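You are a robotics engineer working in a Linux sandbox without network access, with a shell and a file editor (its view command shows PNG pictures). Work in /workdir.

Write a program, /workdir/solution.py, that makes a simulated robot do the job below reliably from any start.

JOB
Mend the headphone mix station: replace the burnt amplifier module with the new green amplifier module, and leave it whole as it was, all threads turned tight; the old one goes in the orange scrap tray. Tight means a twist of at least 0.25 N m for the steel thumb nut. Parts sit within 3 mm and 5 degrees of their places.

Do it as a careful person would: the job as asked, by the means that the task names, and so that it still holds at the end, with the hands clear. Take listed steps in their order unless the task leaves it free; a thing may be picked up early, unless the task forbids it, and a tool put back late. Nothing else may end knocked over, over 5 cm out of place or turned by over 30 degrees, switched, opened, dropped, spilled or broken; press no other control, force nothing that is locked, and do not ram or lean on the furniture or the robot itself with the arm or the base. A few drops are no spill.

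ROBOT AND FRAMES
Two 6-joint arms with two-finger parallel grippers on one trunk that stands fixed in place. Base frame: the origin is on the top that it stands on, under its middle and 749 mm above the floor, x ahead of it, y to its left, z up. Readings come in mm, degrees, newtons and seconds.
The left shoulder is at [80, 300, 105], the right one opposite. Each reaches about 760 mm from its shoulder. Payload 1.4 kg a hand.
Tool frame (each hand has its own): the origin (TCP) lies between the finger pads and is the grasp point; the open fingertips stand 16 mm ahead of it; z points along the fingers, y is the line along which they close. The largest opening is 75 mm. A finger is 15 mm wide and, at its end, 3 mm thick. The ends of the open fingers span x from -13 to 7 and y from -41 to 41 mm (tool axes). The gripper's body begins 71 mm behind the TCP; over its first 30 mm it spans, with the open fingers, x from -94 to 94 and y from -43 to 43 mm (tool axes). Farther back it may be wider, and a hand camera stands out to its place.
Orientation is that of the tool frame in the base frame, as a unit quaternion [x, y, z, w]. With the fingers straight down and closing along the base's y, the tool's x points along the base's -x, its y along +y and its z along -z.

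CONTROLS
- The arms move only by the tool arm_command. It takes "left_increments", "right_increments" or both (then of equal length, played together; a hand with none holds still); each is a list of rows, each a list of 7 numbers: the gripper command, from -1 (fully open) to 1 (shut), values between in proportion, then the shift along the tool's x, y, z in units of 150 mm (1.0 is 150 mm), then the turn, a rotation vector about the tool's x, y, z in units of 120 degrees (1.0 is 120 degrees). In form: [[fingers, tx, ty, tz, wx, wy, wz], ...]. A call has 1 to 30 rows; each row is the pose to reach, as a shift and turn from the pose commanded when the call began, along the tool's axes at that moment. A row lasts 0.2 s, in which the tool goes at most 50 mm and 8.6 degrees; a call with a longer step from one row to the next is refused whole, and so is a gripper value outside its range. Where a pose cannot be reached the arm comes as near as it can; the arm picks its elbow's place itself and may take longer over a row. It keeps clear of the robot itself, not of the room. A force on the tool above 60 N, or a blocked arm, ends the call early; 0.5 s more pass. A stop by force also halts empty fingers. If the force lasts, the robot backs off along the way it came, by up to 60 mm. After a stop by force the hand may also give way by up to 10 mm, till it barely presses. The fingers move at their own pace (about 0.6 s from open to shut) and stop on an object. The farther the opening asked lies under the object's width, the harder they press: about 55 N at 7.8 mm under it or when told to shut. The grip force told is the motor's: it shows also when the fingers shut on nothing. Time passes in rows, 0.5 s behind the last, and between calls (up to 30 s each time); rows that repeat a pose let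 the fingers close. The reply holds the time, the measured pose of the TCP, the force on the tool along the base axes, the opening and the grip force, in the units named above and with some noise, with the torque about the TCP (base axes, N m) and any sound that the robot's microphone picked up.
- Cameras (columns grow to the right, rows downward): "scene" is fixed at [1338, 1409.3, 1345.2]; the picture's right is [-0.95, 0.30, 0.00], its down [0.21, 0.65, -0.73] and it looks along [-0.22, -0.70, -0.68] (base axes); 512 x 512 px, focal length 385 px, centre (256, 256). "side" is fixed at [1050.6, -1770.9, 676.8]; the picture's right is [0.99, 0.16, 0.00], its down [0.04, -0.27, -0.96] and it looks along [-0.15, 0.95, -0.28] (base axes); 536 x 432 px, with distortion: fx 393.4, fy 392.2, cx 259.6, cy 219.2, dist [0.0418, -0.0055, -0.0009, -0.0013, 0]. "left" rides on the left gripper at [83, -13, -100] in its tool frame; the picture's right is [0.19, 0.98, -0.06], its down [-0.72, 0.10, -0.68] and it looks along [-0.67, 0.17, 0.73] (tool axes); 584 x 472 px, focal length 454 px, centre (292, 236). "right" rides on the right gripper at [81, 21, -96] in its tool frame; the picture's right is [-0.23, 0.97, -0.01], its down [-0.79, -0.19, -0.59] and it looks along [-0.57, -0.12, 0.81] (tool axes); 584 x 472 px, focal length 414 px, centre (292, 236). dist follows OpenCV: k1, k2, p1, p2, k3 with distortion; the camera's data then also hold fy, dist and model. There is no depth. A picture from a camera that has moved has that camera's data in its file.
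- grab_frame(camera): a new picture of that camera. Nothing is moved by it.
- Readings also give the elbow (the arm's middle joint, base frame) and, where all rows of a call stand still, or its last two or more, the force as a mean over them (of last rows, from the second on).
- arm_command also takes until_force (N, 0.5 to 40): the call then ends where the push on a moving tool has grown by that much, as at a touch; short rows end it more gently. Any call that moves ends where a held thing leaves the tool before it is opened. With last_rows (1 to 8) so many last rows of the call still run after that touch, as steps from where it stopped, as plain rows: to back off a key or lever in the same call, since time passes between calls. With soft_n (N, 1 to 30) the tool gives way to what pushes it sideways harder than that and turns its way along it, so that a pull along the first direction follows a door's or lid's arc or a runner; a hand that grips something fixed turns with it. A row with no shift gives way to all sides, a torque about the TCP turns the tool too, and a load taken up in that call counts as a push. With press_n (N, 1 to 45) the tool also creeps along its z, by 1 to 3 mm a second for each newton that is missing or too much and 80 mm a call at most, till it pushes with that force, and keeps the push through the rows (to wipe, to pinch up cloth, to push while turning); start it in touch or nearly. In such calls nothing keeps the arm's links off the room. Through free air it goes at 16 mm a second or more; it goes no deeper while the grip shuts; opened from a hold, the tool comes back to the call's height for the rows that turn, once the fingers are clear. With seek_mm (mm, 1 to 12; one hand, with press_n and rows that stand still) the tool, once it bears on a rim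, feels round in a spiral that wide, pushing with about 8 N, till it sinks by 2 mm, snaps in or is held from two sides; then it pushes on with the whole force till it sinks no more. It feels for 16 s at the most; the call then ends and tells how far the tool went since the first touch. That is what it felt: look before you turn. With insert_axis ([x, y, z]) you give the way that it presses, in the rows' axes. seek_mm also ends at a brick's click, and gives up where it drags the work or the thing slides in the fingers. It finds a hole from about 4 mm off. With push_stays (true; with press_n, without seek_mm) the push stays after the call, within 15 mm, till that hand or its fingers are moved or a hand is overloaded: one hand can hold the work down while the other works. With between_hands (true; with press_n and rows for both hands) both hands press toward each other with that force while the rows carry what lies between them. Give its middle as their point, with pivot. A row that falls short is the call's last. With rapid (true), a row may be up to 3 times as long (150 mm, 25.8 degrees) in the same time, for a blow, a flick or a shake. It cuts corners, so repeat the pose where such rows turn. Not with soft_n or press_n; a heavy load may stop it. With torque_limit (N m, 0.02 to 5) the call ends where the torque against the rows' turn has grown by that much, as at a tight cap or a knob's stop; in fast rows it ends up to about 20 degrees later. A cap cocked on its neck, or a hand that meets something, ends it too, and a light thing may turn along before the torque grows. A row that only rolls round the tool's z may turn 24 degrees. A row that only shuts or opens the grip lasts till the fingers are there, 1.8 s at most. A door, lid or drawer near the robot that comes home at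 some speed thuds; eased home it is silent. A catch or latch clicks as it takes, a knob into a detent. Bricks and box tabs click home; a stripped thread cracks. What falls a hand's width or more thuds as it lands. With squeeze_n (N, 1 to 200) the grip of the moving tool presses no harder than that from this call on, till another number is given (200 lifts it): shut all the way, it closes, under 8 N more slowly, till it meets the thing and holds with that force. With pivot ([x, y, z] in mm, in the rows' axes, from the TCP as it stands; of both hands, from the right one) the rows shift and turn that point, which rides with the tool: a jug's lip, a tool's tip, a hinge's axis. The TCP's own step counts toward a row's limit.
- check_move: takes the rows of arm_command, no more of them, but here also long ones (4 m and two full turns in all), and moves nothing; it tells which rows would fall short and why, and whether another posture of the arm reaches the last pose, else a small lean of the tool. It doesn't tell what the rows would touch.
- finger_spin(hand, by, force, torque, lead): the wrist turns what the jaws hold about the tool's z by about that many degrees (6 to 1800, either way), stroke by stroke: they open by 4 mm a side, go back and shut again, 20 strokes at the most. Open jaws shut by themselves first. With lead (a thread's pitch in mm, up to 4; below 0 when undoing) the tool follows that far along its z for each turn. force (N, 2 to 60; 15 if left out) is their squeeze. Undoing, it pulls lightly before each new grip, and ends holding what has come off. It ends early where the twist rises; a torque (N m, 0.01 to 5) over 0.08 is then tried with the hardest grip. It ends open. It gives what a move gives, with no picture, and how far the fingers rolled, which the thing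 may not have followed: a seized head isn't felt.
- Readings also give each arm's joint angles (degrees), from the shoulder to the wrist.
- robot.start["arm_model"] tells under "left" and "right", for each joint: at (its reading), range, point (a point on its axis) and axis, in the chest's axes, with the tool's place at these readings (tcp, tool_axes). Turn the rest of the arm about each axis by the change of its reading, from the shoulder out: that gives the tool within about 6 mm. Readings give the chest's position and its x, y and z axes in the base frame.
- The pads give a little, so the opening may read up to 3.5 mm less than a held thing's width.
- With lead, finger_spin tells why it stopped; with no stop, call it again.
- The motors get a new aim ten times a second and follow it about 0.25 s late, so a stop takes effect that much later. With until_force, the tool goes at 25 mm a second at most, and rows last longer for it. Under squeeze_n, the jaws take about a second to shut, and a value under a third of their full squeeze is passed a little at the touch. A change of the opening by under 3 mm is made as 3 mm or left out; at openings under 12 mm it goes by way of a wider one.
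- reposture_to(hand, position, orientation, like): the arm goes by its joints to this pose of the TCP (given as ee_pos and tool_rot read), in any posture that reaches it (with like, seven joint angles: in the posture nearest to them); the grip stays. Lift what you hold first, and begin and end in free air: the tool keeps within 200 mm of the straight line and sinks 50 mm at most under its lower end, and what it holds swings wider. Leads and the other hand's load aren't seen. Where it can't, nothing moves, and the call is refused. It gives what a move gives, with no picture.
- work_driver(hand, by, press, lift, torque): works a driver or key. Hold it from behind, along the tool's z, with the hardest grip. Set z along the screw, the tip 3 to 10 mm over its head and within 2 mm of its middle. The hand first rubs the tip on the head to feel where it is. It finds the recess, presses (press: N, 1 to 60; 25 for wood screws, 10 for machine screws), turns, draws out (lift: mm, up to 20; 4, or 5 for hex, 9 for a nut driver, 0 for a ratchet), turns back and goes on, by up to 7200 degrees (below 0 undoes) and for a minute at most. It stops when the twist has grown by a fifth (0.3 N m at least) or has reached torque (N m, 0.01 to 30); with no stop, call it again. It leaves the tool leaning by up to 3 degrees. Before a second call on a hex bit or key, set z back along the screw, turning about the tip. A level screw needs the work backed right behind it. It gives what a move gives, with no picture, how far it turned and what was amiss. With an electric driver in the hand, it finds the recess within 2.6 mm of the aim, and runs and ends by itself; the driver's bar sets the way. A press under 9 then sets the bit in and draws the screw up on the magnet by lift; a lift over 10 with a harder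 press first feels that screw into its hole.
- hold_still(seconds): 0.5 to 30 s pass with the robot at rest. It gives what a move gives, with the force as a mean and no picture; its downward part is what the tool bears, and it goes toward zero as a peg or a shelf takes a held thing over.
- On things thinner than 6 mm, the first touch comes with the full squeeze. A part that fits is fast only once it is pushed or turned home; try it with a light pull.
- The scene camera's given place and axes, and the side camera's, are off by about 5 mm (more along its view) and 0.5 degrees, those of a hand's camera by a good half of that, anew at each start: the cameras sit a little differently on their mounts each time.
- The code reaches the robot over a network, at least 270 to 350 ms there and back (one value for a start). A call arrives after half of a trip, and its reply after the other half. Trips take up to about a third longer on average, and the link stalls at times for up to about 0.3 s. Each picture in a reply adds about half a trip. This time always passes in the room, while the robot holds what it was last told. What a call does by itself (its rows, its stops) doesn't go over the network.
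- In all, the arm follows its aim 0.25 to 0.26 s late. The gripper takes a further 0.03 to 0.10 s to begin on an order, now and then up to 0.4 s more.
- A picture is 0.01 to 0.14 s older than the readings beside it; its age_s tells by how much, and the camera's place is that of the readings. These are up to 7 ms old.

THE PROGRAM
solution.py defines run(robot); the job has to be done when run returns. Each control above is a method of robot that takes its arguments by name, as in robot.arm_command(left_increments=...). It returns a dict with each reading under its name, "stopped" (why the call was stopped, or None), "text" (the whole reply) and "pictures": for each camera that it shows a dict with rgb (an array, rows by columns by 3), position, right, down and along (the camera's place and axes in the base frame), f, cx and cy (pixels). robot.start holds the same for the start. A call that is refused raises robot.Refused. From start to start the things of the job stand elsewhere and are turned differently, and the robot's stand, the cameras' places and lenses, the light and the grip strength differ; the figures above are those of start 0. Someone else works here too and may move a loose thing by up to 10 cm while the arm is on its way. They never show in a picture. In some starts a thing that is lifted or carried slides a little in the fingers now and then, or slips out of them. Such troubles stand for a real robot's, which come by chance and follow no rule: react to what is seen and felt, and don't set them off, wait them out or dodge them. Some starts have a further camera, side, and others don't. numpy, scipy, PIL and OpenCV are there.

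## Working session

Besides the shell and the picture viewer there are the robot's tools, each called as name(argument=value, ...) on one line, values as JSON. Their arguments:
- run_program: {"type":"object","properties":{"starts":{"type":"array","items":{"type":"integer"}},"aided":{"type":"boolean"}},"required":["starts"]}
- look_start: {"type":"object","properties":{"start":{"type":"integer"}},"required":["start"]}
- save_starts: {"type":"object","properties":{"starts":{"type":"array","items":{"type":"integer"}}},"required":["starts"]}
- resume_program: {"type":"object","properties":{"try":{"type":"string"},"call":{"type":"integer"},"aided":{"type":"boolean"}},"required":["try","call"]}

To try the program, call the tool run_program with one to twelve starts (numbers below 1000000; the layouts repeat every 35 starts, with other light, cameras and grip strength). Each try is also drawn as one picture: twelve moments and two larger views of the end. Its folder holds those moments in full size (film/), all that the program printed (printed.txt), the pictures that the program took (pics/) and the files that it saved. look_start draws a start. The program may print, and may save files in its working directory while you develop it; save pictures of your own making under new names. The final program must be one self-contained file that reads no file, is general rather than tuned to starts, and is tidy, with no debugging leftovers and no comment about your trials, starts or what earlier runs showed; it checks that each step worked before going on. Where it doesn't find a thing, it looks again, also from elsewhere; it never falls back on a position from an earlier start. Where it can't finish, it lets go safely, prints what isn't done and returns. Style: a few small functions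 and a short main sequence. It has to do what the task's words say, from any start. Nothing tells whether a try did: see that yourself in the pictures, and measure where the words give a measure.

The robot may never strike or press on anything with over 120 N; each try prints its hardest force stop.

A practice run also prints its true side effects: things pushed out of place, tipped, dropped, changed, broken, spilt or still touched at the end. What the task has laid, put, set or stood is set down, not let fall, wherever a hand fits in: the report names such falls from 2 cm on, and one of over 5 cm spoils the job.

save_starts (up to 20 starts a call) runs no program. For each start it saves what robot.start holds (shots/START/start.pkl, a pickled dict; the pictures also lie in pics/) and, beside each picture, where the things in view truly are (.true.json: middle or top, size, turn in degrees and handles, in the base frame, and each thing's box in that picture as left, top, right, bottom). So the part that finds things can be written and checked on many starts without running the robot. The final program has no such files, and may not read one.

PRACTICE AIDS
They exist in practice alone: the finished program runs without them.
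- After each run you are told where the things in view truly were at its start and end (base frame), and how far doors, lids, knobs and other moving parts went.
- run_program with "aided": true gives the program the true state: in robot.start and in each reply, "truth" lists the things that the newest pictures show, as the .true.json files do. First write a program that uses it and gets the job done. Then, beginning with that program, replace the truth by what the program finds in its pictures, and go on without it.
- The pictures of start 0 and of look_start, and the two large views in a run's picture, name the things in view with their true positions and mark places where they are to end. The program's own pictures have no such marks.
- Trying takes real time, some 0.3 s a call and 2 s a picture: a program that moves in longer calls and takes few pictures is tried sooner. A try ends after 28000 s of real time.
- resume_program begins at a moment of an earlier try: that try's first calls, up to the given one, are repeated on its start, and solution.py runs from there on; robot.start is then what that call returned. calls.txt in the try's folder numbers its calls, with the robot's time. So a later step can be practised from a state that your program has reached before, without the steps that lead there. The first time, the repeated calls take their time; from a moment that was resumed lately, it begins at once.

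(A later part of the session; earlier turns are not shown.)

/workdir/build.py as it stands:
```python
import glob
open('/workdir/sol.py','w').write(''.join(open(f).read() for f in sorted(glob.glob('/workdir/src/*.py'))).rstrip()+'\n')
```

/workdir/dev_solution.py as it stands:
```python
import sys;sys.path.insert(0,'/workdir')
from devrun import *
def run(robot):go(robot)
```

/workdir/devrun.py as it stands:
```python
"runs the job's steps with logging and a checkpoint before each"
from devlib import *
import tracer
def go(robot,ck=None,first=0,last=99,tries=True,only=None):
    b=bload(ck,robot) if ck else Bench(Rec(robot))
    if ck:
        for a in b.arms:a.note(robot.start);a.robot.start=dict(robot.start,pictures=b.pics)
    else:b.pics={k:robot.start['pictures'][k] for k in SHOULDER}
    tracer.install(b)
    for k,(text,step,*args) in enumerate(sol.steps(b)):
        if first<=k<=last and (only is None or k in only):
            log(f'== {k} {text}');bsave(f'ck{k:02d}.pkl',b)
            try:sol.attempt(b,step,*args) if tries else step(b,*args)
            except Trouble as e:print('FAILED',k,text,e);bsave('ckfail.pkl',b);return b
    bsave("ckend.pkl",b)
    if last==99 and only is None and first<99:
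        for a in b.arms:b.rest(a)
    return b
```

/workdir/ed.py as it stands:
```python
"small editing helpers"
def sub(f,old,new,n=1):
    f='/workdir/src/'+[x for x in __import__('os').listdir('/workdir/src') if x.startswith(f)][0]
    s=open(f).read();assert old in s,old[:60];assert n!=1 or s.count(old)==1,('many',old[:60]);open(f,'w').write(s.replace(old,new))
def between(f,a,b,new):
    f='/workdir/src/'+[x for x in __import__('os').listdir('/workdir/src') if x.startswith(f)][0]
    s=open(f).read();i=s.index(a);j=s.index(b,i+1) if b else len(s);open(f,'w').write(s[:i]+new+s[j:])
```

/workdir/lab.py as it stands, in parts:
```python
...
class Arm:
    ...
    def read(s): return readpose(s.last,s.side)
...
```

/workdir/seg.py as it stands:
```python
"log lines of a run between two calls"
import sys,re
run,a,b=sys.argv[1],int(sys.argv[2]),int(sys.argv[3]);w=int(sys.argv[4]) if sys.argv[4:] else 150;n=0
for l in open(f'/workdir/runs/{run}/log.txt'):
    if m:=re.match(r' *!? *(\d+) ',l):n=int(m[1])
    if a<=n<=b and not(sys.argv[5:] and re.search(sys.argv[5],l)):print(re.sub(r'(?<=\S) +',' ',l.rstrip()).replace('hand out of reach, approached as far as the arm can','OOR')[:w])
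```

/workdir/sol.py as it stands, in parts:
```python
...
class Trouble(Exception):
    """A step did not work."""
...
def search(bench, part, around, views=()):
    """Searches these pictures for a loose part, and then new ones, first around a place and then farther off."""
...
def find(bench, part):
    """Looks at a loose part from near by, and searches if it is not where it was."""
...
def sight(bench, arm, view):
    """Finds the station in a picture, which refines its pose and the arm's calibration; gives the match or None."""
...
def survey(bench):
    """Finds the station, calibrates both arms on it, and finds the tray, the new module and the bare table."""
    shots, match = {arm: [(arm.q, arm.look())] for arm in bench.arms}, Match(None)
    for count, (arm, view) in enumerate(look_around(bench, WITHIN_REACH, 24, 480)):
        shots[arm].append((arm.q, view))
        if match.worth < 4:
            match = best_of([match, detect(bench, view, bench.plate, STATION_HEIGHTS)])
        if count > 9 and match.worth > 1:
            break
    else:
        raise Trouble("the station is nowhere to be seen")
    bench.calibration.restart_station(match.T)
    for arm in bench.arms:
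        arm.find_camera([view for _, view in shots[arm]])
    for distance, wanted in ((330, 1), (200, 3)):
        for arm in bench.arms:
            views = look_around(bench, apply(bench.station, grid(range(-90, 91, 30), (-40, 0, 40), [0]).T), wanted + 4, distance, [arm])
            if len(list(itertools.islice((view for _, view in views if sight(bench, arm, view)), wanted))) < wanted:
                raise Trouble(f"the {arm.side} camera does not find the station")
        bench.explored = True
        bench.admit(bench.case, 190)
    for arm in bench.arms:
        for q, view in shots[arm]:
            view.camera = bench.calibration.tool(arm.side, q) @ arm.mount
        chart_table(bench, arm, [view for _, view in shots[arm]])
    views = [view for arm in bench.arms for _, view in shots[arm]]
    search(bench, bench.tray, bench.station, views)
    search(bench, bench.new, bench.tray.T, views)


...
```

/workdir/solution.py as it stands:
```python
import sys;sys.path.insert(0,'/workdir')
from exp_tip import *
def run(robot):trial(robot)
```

```bash
cd /workdir && cat src/b_vision.py; cat tracer.py | head -70
```

```text
# ------------------------------------------------------------------ pictures and edge models
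# An edge model is a function of the eye's position (in the part's frame).  It returns rows of
# [point, direction out across the edge, tangent, colour contrast across the edge].

MIX = np.array([[.333, .333, .333], [1.2, -1.2, 0], [.5, .5, -1]], np.float32)
ANY = np.zeros(3)
COARSE, MARGIN = 3, 80
CELL = 3
CHART = np.concatenate(np.meshgrid(np.arange(-150, 660, CELL), np.arange(-780, 780, CELL), 0), -1)


def log_colour(rgb):
    """Brightness and two colour differences, all but free of the lighting."""
    return np.log(np.asarray(rgb, np.float32) + 20) @ MIX.T


def contrast(inside, outside):
    d = log_colour(outside) - log_colour(inside)
    return d / norm(d)


def likeness(colours, rgb):
    """From 0 to 1, how much these logarithmic colours resemble a paint, which glare may make pale."""
    brightness, *hue = log_colour(rgb)
    depth = np.clip(colours[..., 1:] @ hue / norm(hue) ** 2, .35, 1)
    unlike = np.hypot(.2 * (colours[..., 0] - brightness), norm(colours[..., 1:] - depth[..., None] * hue))
    return np.sqrt(depth) * np.exp(-(unlike / (.32 + .15 * norm(hue))) ** 2)


def line(a, b, out, colour=ANY, n=8):
    a, b = np.array(a, float), np.array(b, float)
    t = (np.arange(n) + .5) / n
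    return np.c_[a + t[:, None] * (b - a), np.tile(np.r_[out, (b - a) / norm(b - a), colour], (n, 1))]


def circle(centre, radius, colour=ANY, n=24):
    a = (np.arange(n) + .5) * 2 * np.pi / n
    out = np.c_[np.cos(a), np.sin(a), 0 * a]
    return np.c_[centre + radius * out, out, -out[:, 1], out[:, 0], 0 * a, np.tile(colour, (n, 1))]


def rectangle(centre, length, width, colour=ANY, step=5):
    corners = np.add(centre, np.array([[-1, -1, 0], [1, -1, 0], [1, 1, 0], [-1, 1, 0]]) * (length / 2, width / 2, 0))
    outs = [(0, -1, 0), (1, 0, 0), (0, 1, 0), (-1, 0, 0)]
    return np.vstack([line(corners[i], corners[(i + 1) % 4], outs[i], colour, int((length, width)[i % 2] / step) + 1)
                      for i in range(4)])


def stripe(a, b, width, colour, n):
    """The two edges of a level line of this width."""
    out = np.cross((0, 0, 1), np.subtract(b, a)) / norm(np.subtract(b, a))
    return np.vstack([line(a + s * width / 2 * out, b + s * width / 2 * out, s * out, colour, n) for s in (-1, 1)])


def flanks(eye, centre, radius, low, high, colour=ANY, n=4):
    """The two outlines of an upright cylinder."""
    d = eye[:2] - centre[:2]
    half = np.arccos(min(radius / (norm(d) + 1e-9), 1))
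    outs = [np.array([np.cos(a), np.sin(a), 0]) for a in np.arctan2(d[1], d[0]) + np.array([half, -half])]
    return np.vstack([line(centre + radius * o + (0, 0, low), centre + radius * o + (0, 0, high), o, colour, n)
                      for o in outs])


def facing(edges, eye, sign=1):
    """The edges on the side towards the eye, or with sign -1 on the far side."""
    return edges[sign * ((eye - edges[:, :3]) * edges[:, 3:6]).sum(1) > 0]


def unhidden(edges, eye, cylinders=(), boxes=()):
    """Drops the edges behind upright cylinders (x, y, radius, low, high) or boxes (low, high)."""
    P = edges[:, :3] + .6 * edges[:, 3:6]
    D = np.where(np.abs(eye - P) < 1e-9, 1e-9, eye - P)
    hidden = np.zeros(len(P), bool)
    for x, y, radius, low, high in cylinders:
        q = P[:, :2] - (x, y)
        a, b = (D[:, :2] ** 2).sum(1), (q * D[:, :2]).sum(1)
        root = np.sqrt(np.maximum(b * b - a * ((q * q).sum(1) - radius ** 2), 0))
        t0, t1 = (low - P[:, 2]) / D[:, 2], (high - P[:, 2]) / D[:, 2]
        enter = np.maximum((-b - root) / a, np.minimum(t0, t1))
        hidden |= np.minimum((root - b) / a, np.maximum(t0, t1)) > np.maximum(enter, 0) + 1e-3
    for low, high in boxes:
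        t0, t1 = (np.array(low) - P) / D, (np.array(high) - P) / D
        hidden |= np.maximum(t0, t1).min(1) > np.maximum(np.minimum(t0, t1).max(1), 0) + 1e-3
    return edges[~hidden]


def turned(eye, profile, colour=ANY):
    """The outline of a part that is turned about z; its profile is (radius, height) from the bottom up."""
    corners = np.array([(0, profile[0][1]), *profile, (0, profile[-1][1])])
    normals = np.diff(corners, axis=0)[:, ::-1] * (1, -1)
    edges = [flanks(eye, np.zeros(3), r, low + .5, high - .5, colour, int((high - low) / 2))
             for (r, low), (same, high) in itertools.pairwise(profile) if r == same and high - low > 3]
    for (r, z), faces in zip(profile, itertools.pairwise(normals / norm(normals)[:, None])):
        ring = circle((0, 0, z), r, colour, 32)
        lit = np.c_[((eye - ring[:, :3]) * ring[:, 3:6]).sum(1), np.full(32, eye[2] - z)] @ np.transpose(faces) > 0
        ring[:, 3:6] = ring[:, 3:6] * sum(faces)[0] + (0, 0, sum(faces)[1])
        edges.append(ring[lit[:, 0] != lit[:, 1]])
    return np.vstack(edges)


def camera_pose(picture):
    u, _, vt = np.linalg.svd(np.array([picture["right"], picture["down"], picture["along"]]).T)
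    return pose(u @ vt, picture["position"])


def sample(image, uv):
    uv = uv.astype(np.float32)
    return cv2.remap(image, uv[..., 0], uv[..., 1], cv2.INTER_LINEAR, borderMode=cv2.BORDER_REPLICATE)


def room_in(mask):
    """How far each cell of the chart lies within a mask."""
    return CELL * cv2.distanceTransform(np.pad(np.uint8(mask)[1:-1, 1:-1], 1), cv2.DIST_L2, 5)


def on_chart(chart, points):
    cells = np.nan_to_num((points - CHART[0, 0])[..., 1::-1] / CELL).round().clip(0, np.subtract(chart.shape, 1)).astype(int)
    return chart[cells[..., 0], cells[..., 1]]


class Match:
    """A fitted pose, the share and number of edge points that agree, and the pose's covariance."""

    def __init__(self, T, share=0.0, count=0, covariance=1e4 * np.eye(6)):
        self.T, self.share, self.count, self.covariance = T, share, count, covariance
        self.worth = (share - .5) * np.sqrt(count)


class View:
    """A picture and its camera's pose; parts are fitted in the frame that this pose is given in."""

    def __init__(self, picture, camera):
        self.picture, self.rgb, self.f, self.camera = picture, picture["rgb"], picture["f"], camera
        self.centre = np.array([picture["cx"], picture["cy"]]) - .5
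        self.soft = cv2.GaussianBlur(self.rgb.astype(np.float32), (0, 0), .7)
        self.covered = np.zeros(self.rgb.shape[:2], np.uint8)
        self.size = np.array(self.covered.shape[::-1])

    def pixel(self, Q):
        return Q[..., :2] / np.maximum(Q[..., 2:], 1) * self.f + self.centre

    def project(self, points):
        return self.pixel(apply(inv(self.camera), points))

    def cover(self, points):
        """Marks the outline of these points as hiding what lies behind it."""
        Q = apply(inv(self.camera), points)
        if Q[:, 2].max() > 10:
            hull = cv2.convexHull(self.pixel(np.maximum(Q, (-1e9, -1e9, 5))).round().astype(np.int32))
            cv2.fillConvexPoly(self.covered, hull, 1)
            cv2.polylines(self.covered, [hull], True, 1, 8)

    def shows(self, uv):
        inside = ((uv > 3) & (uv < self.size - 4)).all(-1)
        uv = np.where(inside[..., None], uv, 0).round().astype(int)
        return inside & (self.covered[uv[..., 1], uv[..., 0]] == 0)

    def chart(self, height):
        """The colours of a level plane as seen from above, and where the picture shows it well."""
        points = CHART + (0, 0, height)
        uv, away = self.project(points), norm(points - self.camera[:3, 3])
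        return log_colour(sample(self.soft, uv)), self.shows(uv) & (away < 2.1 * (self.camera[2, 3] - height))

    def patches(self, colour, radius, height, count, region=True):
        """The places on a level plane that look most like a round patch of this colour."""
        colours, seen = self.chart(height)
        blurred = cv2.GaussianBlur(np.dstack([colours * seen[..., None], seen]), (0, 0), .45 * radius / CELL)
        colours = blurred[..., :3] / (blurred[..., 3:] + 1e-6)
        around = [np.where(np.roll(seen, step, (0, 1)), norm(colours - np.roll(colours, step, (0, 1))), .3)
                  for step in circle(ANY, 2 * radius / CELL, n=8)[:, :2].round().astype(int)]
        score = np.tanh(2 * np.sort(around, 0)[:4].mean(0)) * likeness(colours, colour) * seen * region
        peaks = (score > .02) & (score == cv2.dilate(score, np.ones((radius, radius))))
        return CHART[peaks][np.argsort(-score[peaks])[:count]] + (0, 0, height)

    def share_painted(self, points, colour):
        """The share of these points that show a paint, or glare that may hide it."""
        uv = self.project(points)
        rgb, shown = sample(self.soft, uv[None])[0], self.shows(uv)
        return np.sum(shown & ((likeness(log_colour(rgb), colour) > .2) | (rgb.min(1) > 190))) / max(shown.sum(), 1)

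    def outline(self, model, C):
        """The model's edges for a pose in the camera's frame, with their pixels and normals."""
        edges = model(inv(C)[:3, 3])
        Q = apply(C, edges[:, :3])
        edges, Q = edges[Q[:, 2] > 20], Q[Q[:, 2] > 20]
        uv = self.pixel(Q)
        out, along = (self.pixel(Q + .1 * edges[:, k:k + 3] @ C[:3, :3].T) - uv for k in (3, 6))
        normals = along[:, ::-1] * (1, -1) / (norm(along)[:, None] + 1e-12)
        return edges, uv, normals * np.where((normals * out).sum(1) < 0, -1, 1)[:, None]

    def edge_offsets(self, uv, normals, colours, reach):
        """How far along each normal the nearest fitting edge lies, and its strength."""
        steps = np.arange(-reach - 2, reach + 3.0)
        spots = uv[:, None] + steps[:, None] * normals[:, None]
        rgb = sum(sample(self.soft, spots + k * (normals[:, ::-1] * (-1, 1))[:, None]) for k in (-1, 0, 1)) / 3
        profile = log_colour(rgb)
        change, steps = profile[:, 2:] - profile[:, :-2], steps[1:-1]
        rise = np.where(colours.any(1)[:, None], np.einsum("nkc,nc->nk", change, colours), norm(change))
        rise *= rise > .45 * norm(change)
        peaks = rise * (rise >= np.roll(rise, 1, 1)) * (rise > np.roll(rise, -1, 1))
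        peaks[:, [0, -1]] = 0
        worth = np.minimum(peaks, .25 + .2 * peaks) * np.exp(-.5 * (steps / (.7 * reach)) ** 2)
        n, k = np.arange(len(uv)), worth.argmax(1).clip(2, len(steps) - 3)
        plain = rgb[:, 2:] - rgb[:, :-2]
        near = np.einsum("nkc,nc->nk", plain[n[:, None], k[:, None] + np.arange(-2, 3)], plain[n, k])
        m = near[:, 1:4].argmax(1)
        a, b, c = near[n, m], near[n, m + 1], near[n, m + 2]
        return steps[k] + m - 1 + np.clip(.5 * (a - c) / np.minimum(a - 2 * b + c, -1e-6), -.5, .5), peaks[n, k]

    def fit(self, model, T, sigma, reaches=(10, 6, 4, 3, 3), prior=None, axes=SAME):
        """Fits a part's pose; sigma is the room around the prior, along axes given in the part's frame."""
        C, expected = inv(self.camera) @ T, inv(self.camera) @ (T if prior is None else prior)
        scaled = np.transpose([log6(inv(axes) @ exp6(.01 * step) @ axes) / .01 / sigma for step in np.eye(6)])
        stiffness = scaled.T @ scaled
        for reach in reaches:
            edges, uv, normals = self.outline(model, C)
            seen = self.shows(uv)
            if seen.sum() < 8:
                return Match(T)
            edges, uv, normals = edges[seen], uv[seen], normals[seen]
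            offsets, strength = self.edge_offsets(uv, normals, edges[:, 9:], reach)
            goal = (uv * normals).sum(1) + offsets
            for cut in (1.3 * reach, .65 * reach, .43 * reach):
                Q = apply(C, edges[:, :3])
                miss = goal - (self.pixel(Q) * normals).sum(1)
                pull = np.c_[normals, -(normals * Q[:, :2]).sum(1) / Q[:, 2]] * self.f / Q[:, 2:] @ C[:3, :3]
                J = np.c_[pull, np.radians(np.cross(edges[:, :3], pull))]
                weight = np.clip((strength - .03) / .12, 0, 1) * np.clip(1 - (miss / cut) ** 2, 0, 1) ** 2
                information = J.T @ (J * weight[:, None]) + stiffness
                C = C @ exp6(np.linalg.solve(information, J.T @ (weight * miss) - stiffness @ log6(inv(expected) @ C)))
        good = (np.abs(miss) < 1) & (strength > .05)
        return Match(self.camera @ C, good.mean(), good.sum(), np.linalg.inv(information))

    @functools.lru_cache(1)
    def gradients(self):
        small = cv2.resize(log_colour(self.soft), None, fx=1 / COARSE, fy=1 / COARSE, interpolation=cv2.INTER_AREA)
        clear = cv2.resize(self.covered, small.shape[1::-1], interpolation=cv2.INTER_NEAREST)[..., None] == 0
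        return [cv2.Sobel(cv2.GaussianBlur(small, (0, 0), .6), -1, 1 - k, k, ksize=1) * clear for k in (0, 1)]

    @functools.lru_cache(256)
    def response(self, direction, *colour):
        """Coarse map of how well, from 0 to 60, the picture shows an edge of this direction and contrast."""
        (gx, gy), (c, s) = self.gradients(), np.float32([np.cos(direction * np.pi / 8), np.sin(direction * np.pi / 8)])
        across, along = gx * c + gy * s, gx * s - gy * c
        power, stray = (np.einsum("ijc,ijc->ij", g, g) for g in (across, along))
        fitting = np.maximum(across @ np.float32(colour), 0) ** 2 if any(colour) else power
        return np.pad(np.uint8(60 * fitting / (power + 2 * stray + .02)), MARGIN)

    def slide(self, model, T, reach):
        """Slides a model up to reach pixels over the picture; gives the best score and pose."""
        m, C = min(int(reach / COARSE), MARGIN // 2), inv(self.camera) @ T
        edges, uv, normals = self.outline(model, C)
        cells = ((uv + .5) / COARSE - .5).round().astype(int)
        directions = (np.arctan2(normals[:, 1], normals[:, 0]) * 8 / np.pi).round().astype(int) % 16
        near = ((cells >= -m) & (cells < self.size // COARSE + m)).all(1)
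        score = np.zeros((2 * m + 1, 2 * m + 1), np.uint16)
        for (u, v), direction, colour in zip((cells[near] + MARGIN).tolist(), directions[near].tolist(), edges[near, 9:].tolist()):
            score += self.response(direction, *colour)[v - m:v + m + 1, u - m:u + m + 1]
        dv, du = (np.array(np.unravel_index(score.argmax(), score.shape)) - m) * COARSE / self.f
        if C[2, 3] > 40:
            return score.max(), self.camera @ shift(du * C[2, 3], dv * C[2, 3]) @ C
        return score.max(), T


"wraps the program's functions with logging and checkpoints (development only)"
from devlib import *
B=[None];depth=[0]
def fmt(x):
    if isinstance(x,Part):return x.name
    if isinstance(x,Arm):return x.side
    if isinstance(x,dict):return ''
    if isinstance(x,Match):return 'M%.2f/%d %s'%(x.share,x.count,P(x.T))
    if isinstance(x,np.ndarray):return P(x) if x.shape==(4,4) else str(x) if x.size<7 else ''
    if isinstance(x,(tuple,list)):return ' '.join(map(fmt,x[:6]))
    if isinstance(x,(float,np.floating)):return '%.2f'%x
    return '' if isinstance(x,(Bench,View)) or x is None else str(x)[:30]
def wrapf(owner,name,enter=False,after=None):
    f=getattr(owner,name,None)
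    if f is None:return
    def g(*a,**k):
        r=B[0].arms[0].robot;t0=time.process_time()
        if enter:log(' '*depth[0]+f'{r.count} t{r.t:.0f} > {name}',fmt(a))
        depth[0]+=1
        try:out=f(*a,**k)
        except Trouble as e:log(' '*depth[0]+f'{r.count} x {name}: {e}');raise
        finally:depth[0]-=1
        dt=time.process_time()-t0
        if not enter or out is not None or after:log(' '*depth[0]+f'{r.count} {name}',fmt(a),'=',fmt(out),after(*a) if after else '',f'cpu{dt:.0f}' if dt>2 else '')
        return out
    setattr(owner,name,g)
def held(arm):
    b=B[0]
    return f'F{arm.force} w{arm.width} '+(f'seat{log6(inv(b.station@arm.part.home)@arm.tool@inv(arm.grasp))}' if arm.part else P(inv(b.station)@arm.tool@DOWN))
def install(b):
    B[0]=b;look=Arm.look
    def lk(a):
        v=look(a);pic=dict(f=v.f,cx=v.picture['cx'],cy=v.picture['cy'],rgb=cv2.imencode('.jpg',v.rgb,[cv2.IMWRITE_JPEG_QUALITY,95,cv2.IMWRITE_JPEG_SAMPLING_FACTOR,cv2.IMWRITE_JPEG_SAMPLING_FACTOR_444])[1])
        pickle.dump(dict(pic=pic,cam=v.camera,tool=a.tool,q=a.q,side=a.side,width=a.width,S=b.station,grasp=a.grasp,held=a.part and a.part.name,parts={p.name:(p.seated,b.where(p)) for p in b.parts}),open(f'view_{a.robot.count:04d}.pkl','wb'));return v
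    Arm.look=lk;up=Calibration.update
    def upd(c,side,q,m):
        d=log6(inv(c.station)@m.T);S=c.station;up(c,side,q,m);log(' '*depth[0]+f'{b.arms[0].robot.count} sight {side} {m.share:.2f}/{m.count} {d} moved {log6(inv(S)@c.station)[[0,1,5]]}')
    Calibration.update=upd
    for n in('survey','search','find','find_station','pick_up','set_down','pull_off','unscrew','lift_plate','push_home','screw_on','lay_plate','recover','park','loosen','tighten','start_thread','take','enter','fetch','scrap','let_go'):wrapf(sol,n,True)
    wrapf(Bench,'back_away',True);wrapf(Arm,'anchor',after=lambda a:f'{a.adrift} {a.command-a.q}')
    for n in('track','detect_near','confirm','plan_hold','learn_from_miss','plan_pick','plan_spot','plan_turning','seat_error','sits_right','plan_lift'):wrapf(sol,n)
    wrapf(sol,'locate',after=lambda b,v,p:P(p.T));wrapf(Arm,'push',after=lambda a,*_:held(a))
    wrapf(sol,'check_hand',after=lambda a,*_:f'{log6(a.grasp@DOWN)} w{a.width}');wrapf(sol,'touch_down',after=lambda b,a,*_:held(a));wrapf(Arm,'trim',after=lambda a,T,*_:f'{log6(inv(T)@a.tool@inv(a.grasp))}');wrapf(sol,'post_watcher',True);wrapf(sol,'stroke',after=lambda b,a,*_:held(a)+f' j6 {a.command[5]-a.q[5]:.2f}')
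    send=Arm.send;JL=open('joints.txt','w')
    def sd(a,postures,*r,**k):
        q0,c0=a.q,a.command;goal=sys._getframe(1).f_locals.get('points');name=sys._getframe(2).f_code.co_name+'/'+sys._getframe(1).f_code.co_name
        try:return send(a,postures,*r,**k)
        finally:print(a.robot.count,a.side,name,len(postures),*np.r_[q0,c0,a.q if goal is None else goal[-1],a.command,a.q,a.lag.T.ravel(),a.force].round(3),file=JL,flush=True)
    Arm.send=sd
```

```bash
cd /workdir && python - <<'E'
from ed import *
sub('g','''            if len(list(itertools.islice((view for _, view in views if sight(bench, arm, view)), wanted))) < wanted:
                raise Trouble(f"the {arm.side} camera does not find the station")
''','''            good = list(itertools.islice(((arm.q, view) for _, view in views if sight(bench, arm, view)), wanted))
            if len(good) < wanted:
                raise Trouble(f"the {arm.side} camera does not find the station")
            shots[arm].append(good[0])
''')
E
python build.py; python seg.py 053_start78 606 726 190 "track|detect|sight|trim|learn" | grep -E "touch_down|push |seat_error|!" | cut -c1-170 | sed 's/<function seat_in_view at 0x7f//; s/\[-5[78].*\] = F/F/'; python seg.py 053_start78 606 726 190 | grep check_hand | awk 'NR<5||NR%6==0'; for r in runs/05[0-3]*; do grep -A400 "^== 10" $r/log.txt | sed '/^== 11/q' | grep -c " touch_down " | tr '\n' ' '; done
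```

```text
  618 touch_down left 0  = (264.3 -19.7 10.9 y111.8 t0.0) F[-2.4 4.3 3.1] w29.0 seat[ 0.16 0.19 6.51 0.09 0.1 -0.1 ]
  619 push left 22 F[ 0.3 0.7 26.7] w29.0 seat[ 1.44 1.86 2.05 0.34 -0.33 -0.13]
  620 push left 0 F[ 0.5 -2. 6.6] w29.0 seat[ 0.1 0.56 4.8 0.05 0.23 -0.07]
  630 touch_down left 1  = (264.5 -19.7 10.8 y111.8 t0.0) F[-1. 1.4 2.6] w29.0 seat[-0.08 -0.34 5.57 0.13 0.18 0.37]
  631 push left 22 F[ 0.8 -0.3 25.5] w29.0 seat[0.48 1.66 2.8 0.45 0.14 0.35]
  632 push left 0 F[-0.8 0.9 3.3] w29.0 seat[ 0.22 -0.14 4.93 0.2 0.26 0.38]
  646 touch_down left 2  = (265.0 -19.4 10.8 y111.9 t0.0) F[-2. 2.6 1.7] w29.0 seat[-0.58 0.23 6.24 0.14 0.05 0.21]
  647 push left 22 F[ 0. -0.6 26.4] w29.0 seat[ 0.43 2.53 2.31 0.49 -0.31 0.15]
  648 push left 0 F[-2.8 3.8 3.4] w29.0 seat[-0.03 0.27 4.74 0.15 -0.07 0.33]
  668 touch_down left 3  = (264.0 -19.3 10.7 y111.9 t0.0) F[-2.6 2.8 0.5] w29.0 seat[-0. 0.8 6.25 0.23 0.21 0.32]
  669 push left 22 F[-0.4 1.3 25.5] w29.0 seat[-0.21 2.14 2.23 0.46 0.05 0.21]
  670 push left 0 F[-0.1 0.2 3.6] w29.0 seat[-0.18 0.51 4.45 0.21 0.25 0.34]
  671 push left 34 F[ 0.1 2.7 33.6] w29.0 seat[ 2.57 3.52 -3.64 0.81 -0.81 0.41]
  672 push left 0 F[ 0.3 -0.2 2.6] w29.0 seat[0.04 0.68 4.9 0.39 0.39 0.43]
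  688 touch_down left 4  = (265.1 -20.2 10.7 y111.9 t0.0) F[-1.1 1.9 1.7] w29.0 seat[-0.58 0.25 6.37 0.38 0.18 0.04]
  689 push left 22 F[-0.5 1. 24.3] w29.0 seat[-0.09 2.01 2.36 0.56 0.19 -0.02]
  690 push left 0 F[ 0.6 -2.2 2.7] w29.0 seat[-0.56 1.35 5.75 0.34 0.34 -0.03]
  703 touch_down left 5  = (264.8 -18.5 10.7 y111.9 t0.0) F[-0.4 0.8 1.8] w29.0 seat[0.57 0.42 5.73 0.21 0.18 0.05]
  704 push left 22 F[ 2.1 -2.7 25.8] w29.0 seat[ 1.67 2.21 2.06 0.49 -0.22 0.04]
  705 push left 0 F[ 3.3 -5.2 3.7] w29.0 seat[ 0.32 1.61 5.01 0.07 0.45 -0.07]
  717 touch_down left 6  = (263.6 -20.2 10.7 y111.9 t0.0) F[-2. 2.1 0.7] w29.0 seat[-0.69 0.17 6.14 0.22 0.1 0.27]
  718 push left 22 F[-1.1 -0.6 25.9] w29.0 seat[ 0.26 1.43 1.71 0.57 -0.09 0.26]
  719 push left 0 F[-2.6 2.8 1.6] w29.0 seat[-0.22 -0.05 4.25 0.31 0.31 0.25]
   ! 720 ['heard: snap']
  720 push left 34 F[ 1.5 -0.6 32.1] w29.0 seat[ 2.86 2.74 -7.62 0.67 -0.75 0.11]
  721 push left 0 F[ 2.6 -0.9 -0.2] w29.0 seat[-0.51 0.52 0.29 0.18 0.38 0.09]
  726 seat_error new module (263.8 -19.3 11.1 y111.7 t0.1) = 0.92 0.94 4.93 7.46
    606 check_hand left = M0.82/62 (435.5 215.0 8.2 y56.3 t1.6) [ 1.73 -0.29 27.72 -0.18 -0.68 -179.21] w29.0
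   609 check_hand left = M0.82/62 (435.5 216.2 41.3 y56.5 t1.8) [ 1.73 -0.29 27.72 -0.18 -0.68 -179.21] w29.0
   612 check_hand left = M0.75/57 (265.5 -19.4 52.4 y111.7 t0.5) [ 1.73 -0.29 27.72 -0.18 -0.68 -179.21] w29.0
   615 check_hand left = M0.79/60 (263.7 -20.2 22.0 y111.6 t0.8) [ 1.73 -0.29 27.72 -0.18 -0.68 -179.21] w29.0
   621 check_hand left = M0.80/61 (263.7 -19.8 15.7 y111.7 t0.2) [ 1.73 -0.28 27.72 -0.18 -0.68 -179.21] w29.0
   637 check_hand left = M0.79/60 (265.0 -20.2 20.0 y111.9 t0.4) [ 1.93 -0.23 27.96 -0.18 -0.68 -179.21] w29.0
   651 check_hand left = M0.78/59 (264.4 -19.1 27.1 y112.2 t0.3) [ 2.01 -0.21 28.06 -0.18 -0.68 -179.21] w29.0
   663 check_hand left = M0.75/57 (262.6 -20.9 20.7 y112.0 t0.9) [ 2.01 -0.21 28.06 -0.18 -0.68 -179.21] w29.0
   679 check_hand left = M0.79/60 (266.8 -21.8 21.0 y112.1 t1.0) [ 2.02 -0.21 28.07 -0.17 -0.68 -179.21] w29.0
   693 check_hand left = M0.74/57 (264.7 -19.3 29.0 y112.0 t0.2) [ 2.61 -0.07 28.79 -0.17 -0.68 -179.21] w29.0
   708 check_hand left = M0.78/60 (263.8 -17.1 24.9 y112.0 t0.3) [ 2.38 -0.12 28.5 -0.17 -0.68 -179.21] w29.0
1 1 1 3 1 1 1 1 1 5 4 1 1 1 3 1 1 0 1 1 7 
```

```bash
cd /workdir && cat > ins.py <<'E'
import re,glob,sys
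for r in sorted(glob.glob(f'runs/{sys.argv[1]}*/log.txt')):
    t=open(r).read()
    if '== 10' not in t:continue
    pull=re.findall(r'push \w+ (-\d+)',t[t.find('== 9'):t.find('== 10')])[-1:] if '== 9' in t else ''
    t=t[t.find('== 10'):];t=t[:t.find('== 11')];o=[]
    for l in t.split('\n'):
        if m:=re.search(r'(touch_down|push \w+ \d+) .*seat\[(.*)\]',l):
            v=[float(x) for x in m[2].split()];k=m[1].split()[-1]
            o.append('|' if k=='touch_down' else '(%.1f %.1f z%.1f)'%tuple(v[:3]) if k=='0' else k)
        elif 'snap' in l:o.append('SNAP')
    print(r.split('/')[1],pull,*o)
E
python ins.py 04[579]; python ins.py 05
```

```text
045_start2 ['-16'] | 22 (0.3 -0.2 z5.3) | 22 (-0.2 0.5 z3.1) SNAP 34 (-0.0 0.5 z0.5)
045_start26 ['-19'] | 22 (0.1 -0.1 z5.5) | SNAP 22 (-1.6 -0.7 z0.8)
045_start3 ['-22'] | 22 (-3.1 -0.6 z6.4) | SNAP 22 (-0.0 0.2 z1.6)
045_start9 ['-25']
047_start61 ['-19'] | 22 (-0.1 -0.7 z5.3) | 22 (-0.2 0.1 z3.0) SNAP 34 (-0.4 0.3 z0.7)
047_start71 ['-7'] | SNAP 22 (-1.2 -0.1 z0.8)
047_start84 ['-19'] | SNAP 22 (0.7 0.1 z1.1)
047_start9 ['-25'] | SNAP 22 (-0.0 -0.3 z1.0)
049_start119 ['-19'] | 22 (-0.2 1.0 z5.5) | 22 (-0.3 0.6 z2.8) SNAP 34 (0.0 0.5 z0.3)
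049_start44 ['-13'] | SNAP 22 (0.6 -0.1 z0.8)
049_start48 ['-13'] | SNAP 22 (0.2 0.3 z0.8)
050_start131 ['-7'] | SNAP 22 (0.4 0.2 z1.3)
050_start154 ['-10'] | SNAP 22 (0.1 0.2 z1.1)
050_start43 ['-19'] | SNAP 22 (0.4 0.7 z1.1)
050_start79 ['-10'] | 22 (-0.8 0.8 z6.4) | 22 (0.4 0.3 z6.5) | SNAP 22 (0.5 -0.9 z2.5)
051_start106 ['-10'] | SNAP 22 (0.7 -0.2 z0.7)
051_start57 ['-22'] | 22 (2.1 -0.7 z3.1) 34 (0.4 0.8 z2.7) SNAP
051_start64 ['-19'] | SNAP 22 (0.6 1.1 z1.4)
051_start68 ['-22'] | SNAP 22 (0.4 -1.4 z0.9)
051_start70 ['-16'] | SNAP 22 (1.3 -0.3 z0.8)
052_start37 ['-22'] | 22 (-3.5 -2.0 z10.5) | 22 (-3.2 -3.5 z11.0) | 22 (-3.5 -3.0 z10.6) | 22 (-3.6 -1.0 z10.3) | 22 (-0.9 0.4 z2.7) SNAP 34 (-0.5 0.4 z0.3)
052_start38 ['-22'] | 22 (-1.4 2.2 z5.5) | 22 (-1.3 0.6 z5.4) | 22 (-1.6 0.9 z5.7) | 22 (-0.1 1.1 z2.9) SNAP 34 (0.3 1.4 z0.4)
052_start39 ['-10'] | SNAP 22 (-0.5 1.6 z1.1)
052_start40 ['-22'] | 22 (-0.3 0.6 z2.6) SNAP 34 (1.0 -0.1 z-0.3)
052_start41 ['-19'] | SNAP 22 (-0.5 -1.0 z0.7)
052_start42 ['-22'] | 22 (0.3 0.2 z3.6) | 22 (-1.2 0.6 z7.2) | 22 (0.2 -0.1 z3.0) SNAP 34 (0.4 -0.1 z0.8)
053_start45 ['-22'] | SNAP 22 (-0.8 0.2 z1.7)
053_start46 ['-10'] | SNAP 22 (0.9 0.1 z0.5)
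053_start47 ['-16']
053_start50 ['-19'] | 22 (0.2 0.7 z2.9) SNAP 34 (0.3 0.5 z1.0)
053_start51 ['-25'] | SNAP 22 (-0.1 -0.0 z1.1)
053_start78 ['-22'] | 22 (0.1 0.6 z4.8) | 22 (0.2 -0.1 z4.9) | 22 (-0.0 0.3 z4.7) | 22 (-0.2 0.5 z4.5) 34 (0.0 0.7 z4.9) | 22 (-0.6 1.4 z5.8) | 22 (0.3 1.6 z5.0) | 22 (-0.2 -0.1 z4.2) SNAP 34 (-0.5 0.5 z0.3)
055_start47  | SNAP 22 (-0.0 0.5 z0.9)
```

```bash
cd /workdir && cp dev_solution.py solution.py && cp -r src old/src_ctx11 && free -m | head -2
```

```text
               total        used        free      shared  buff/cache   available
Mem:            3984         357        3602          13         282        3627
```

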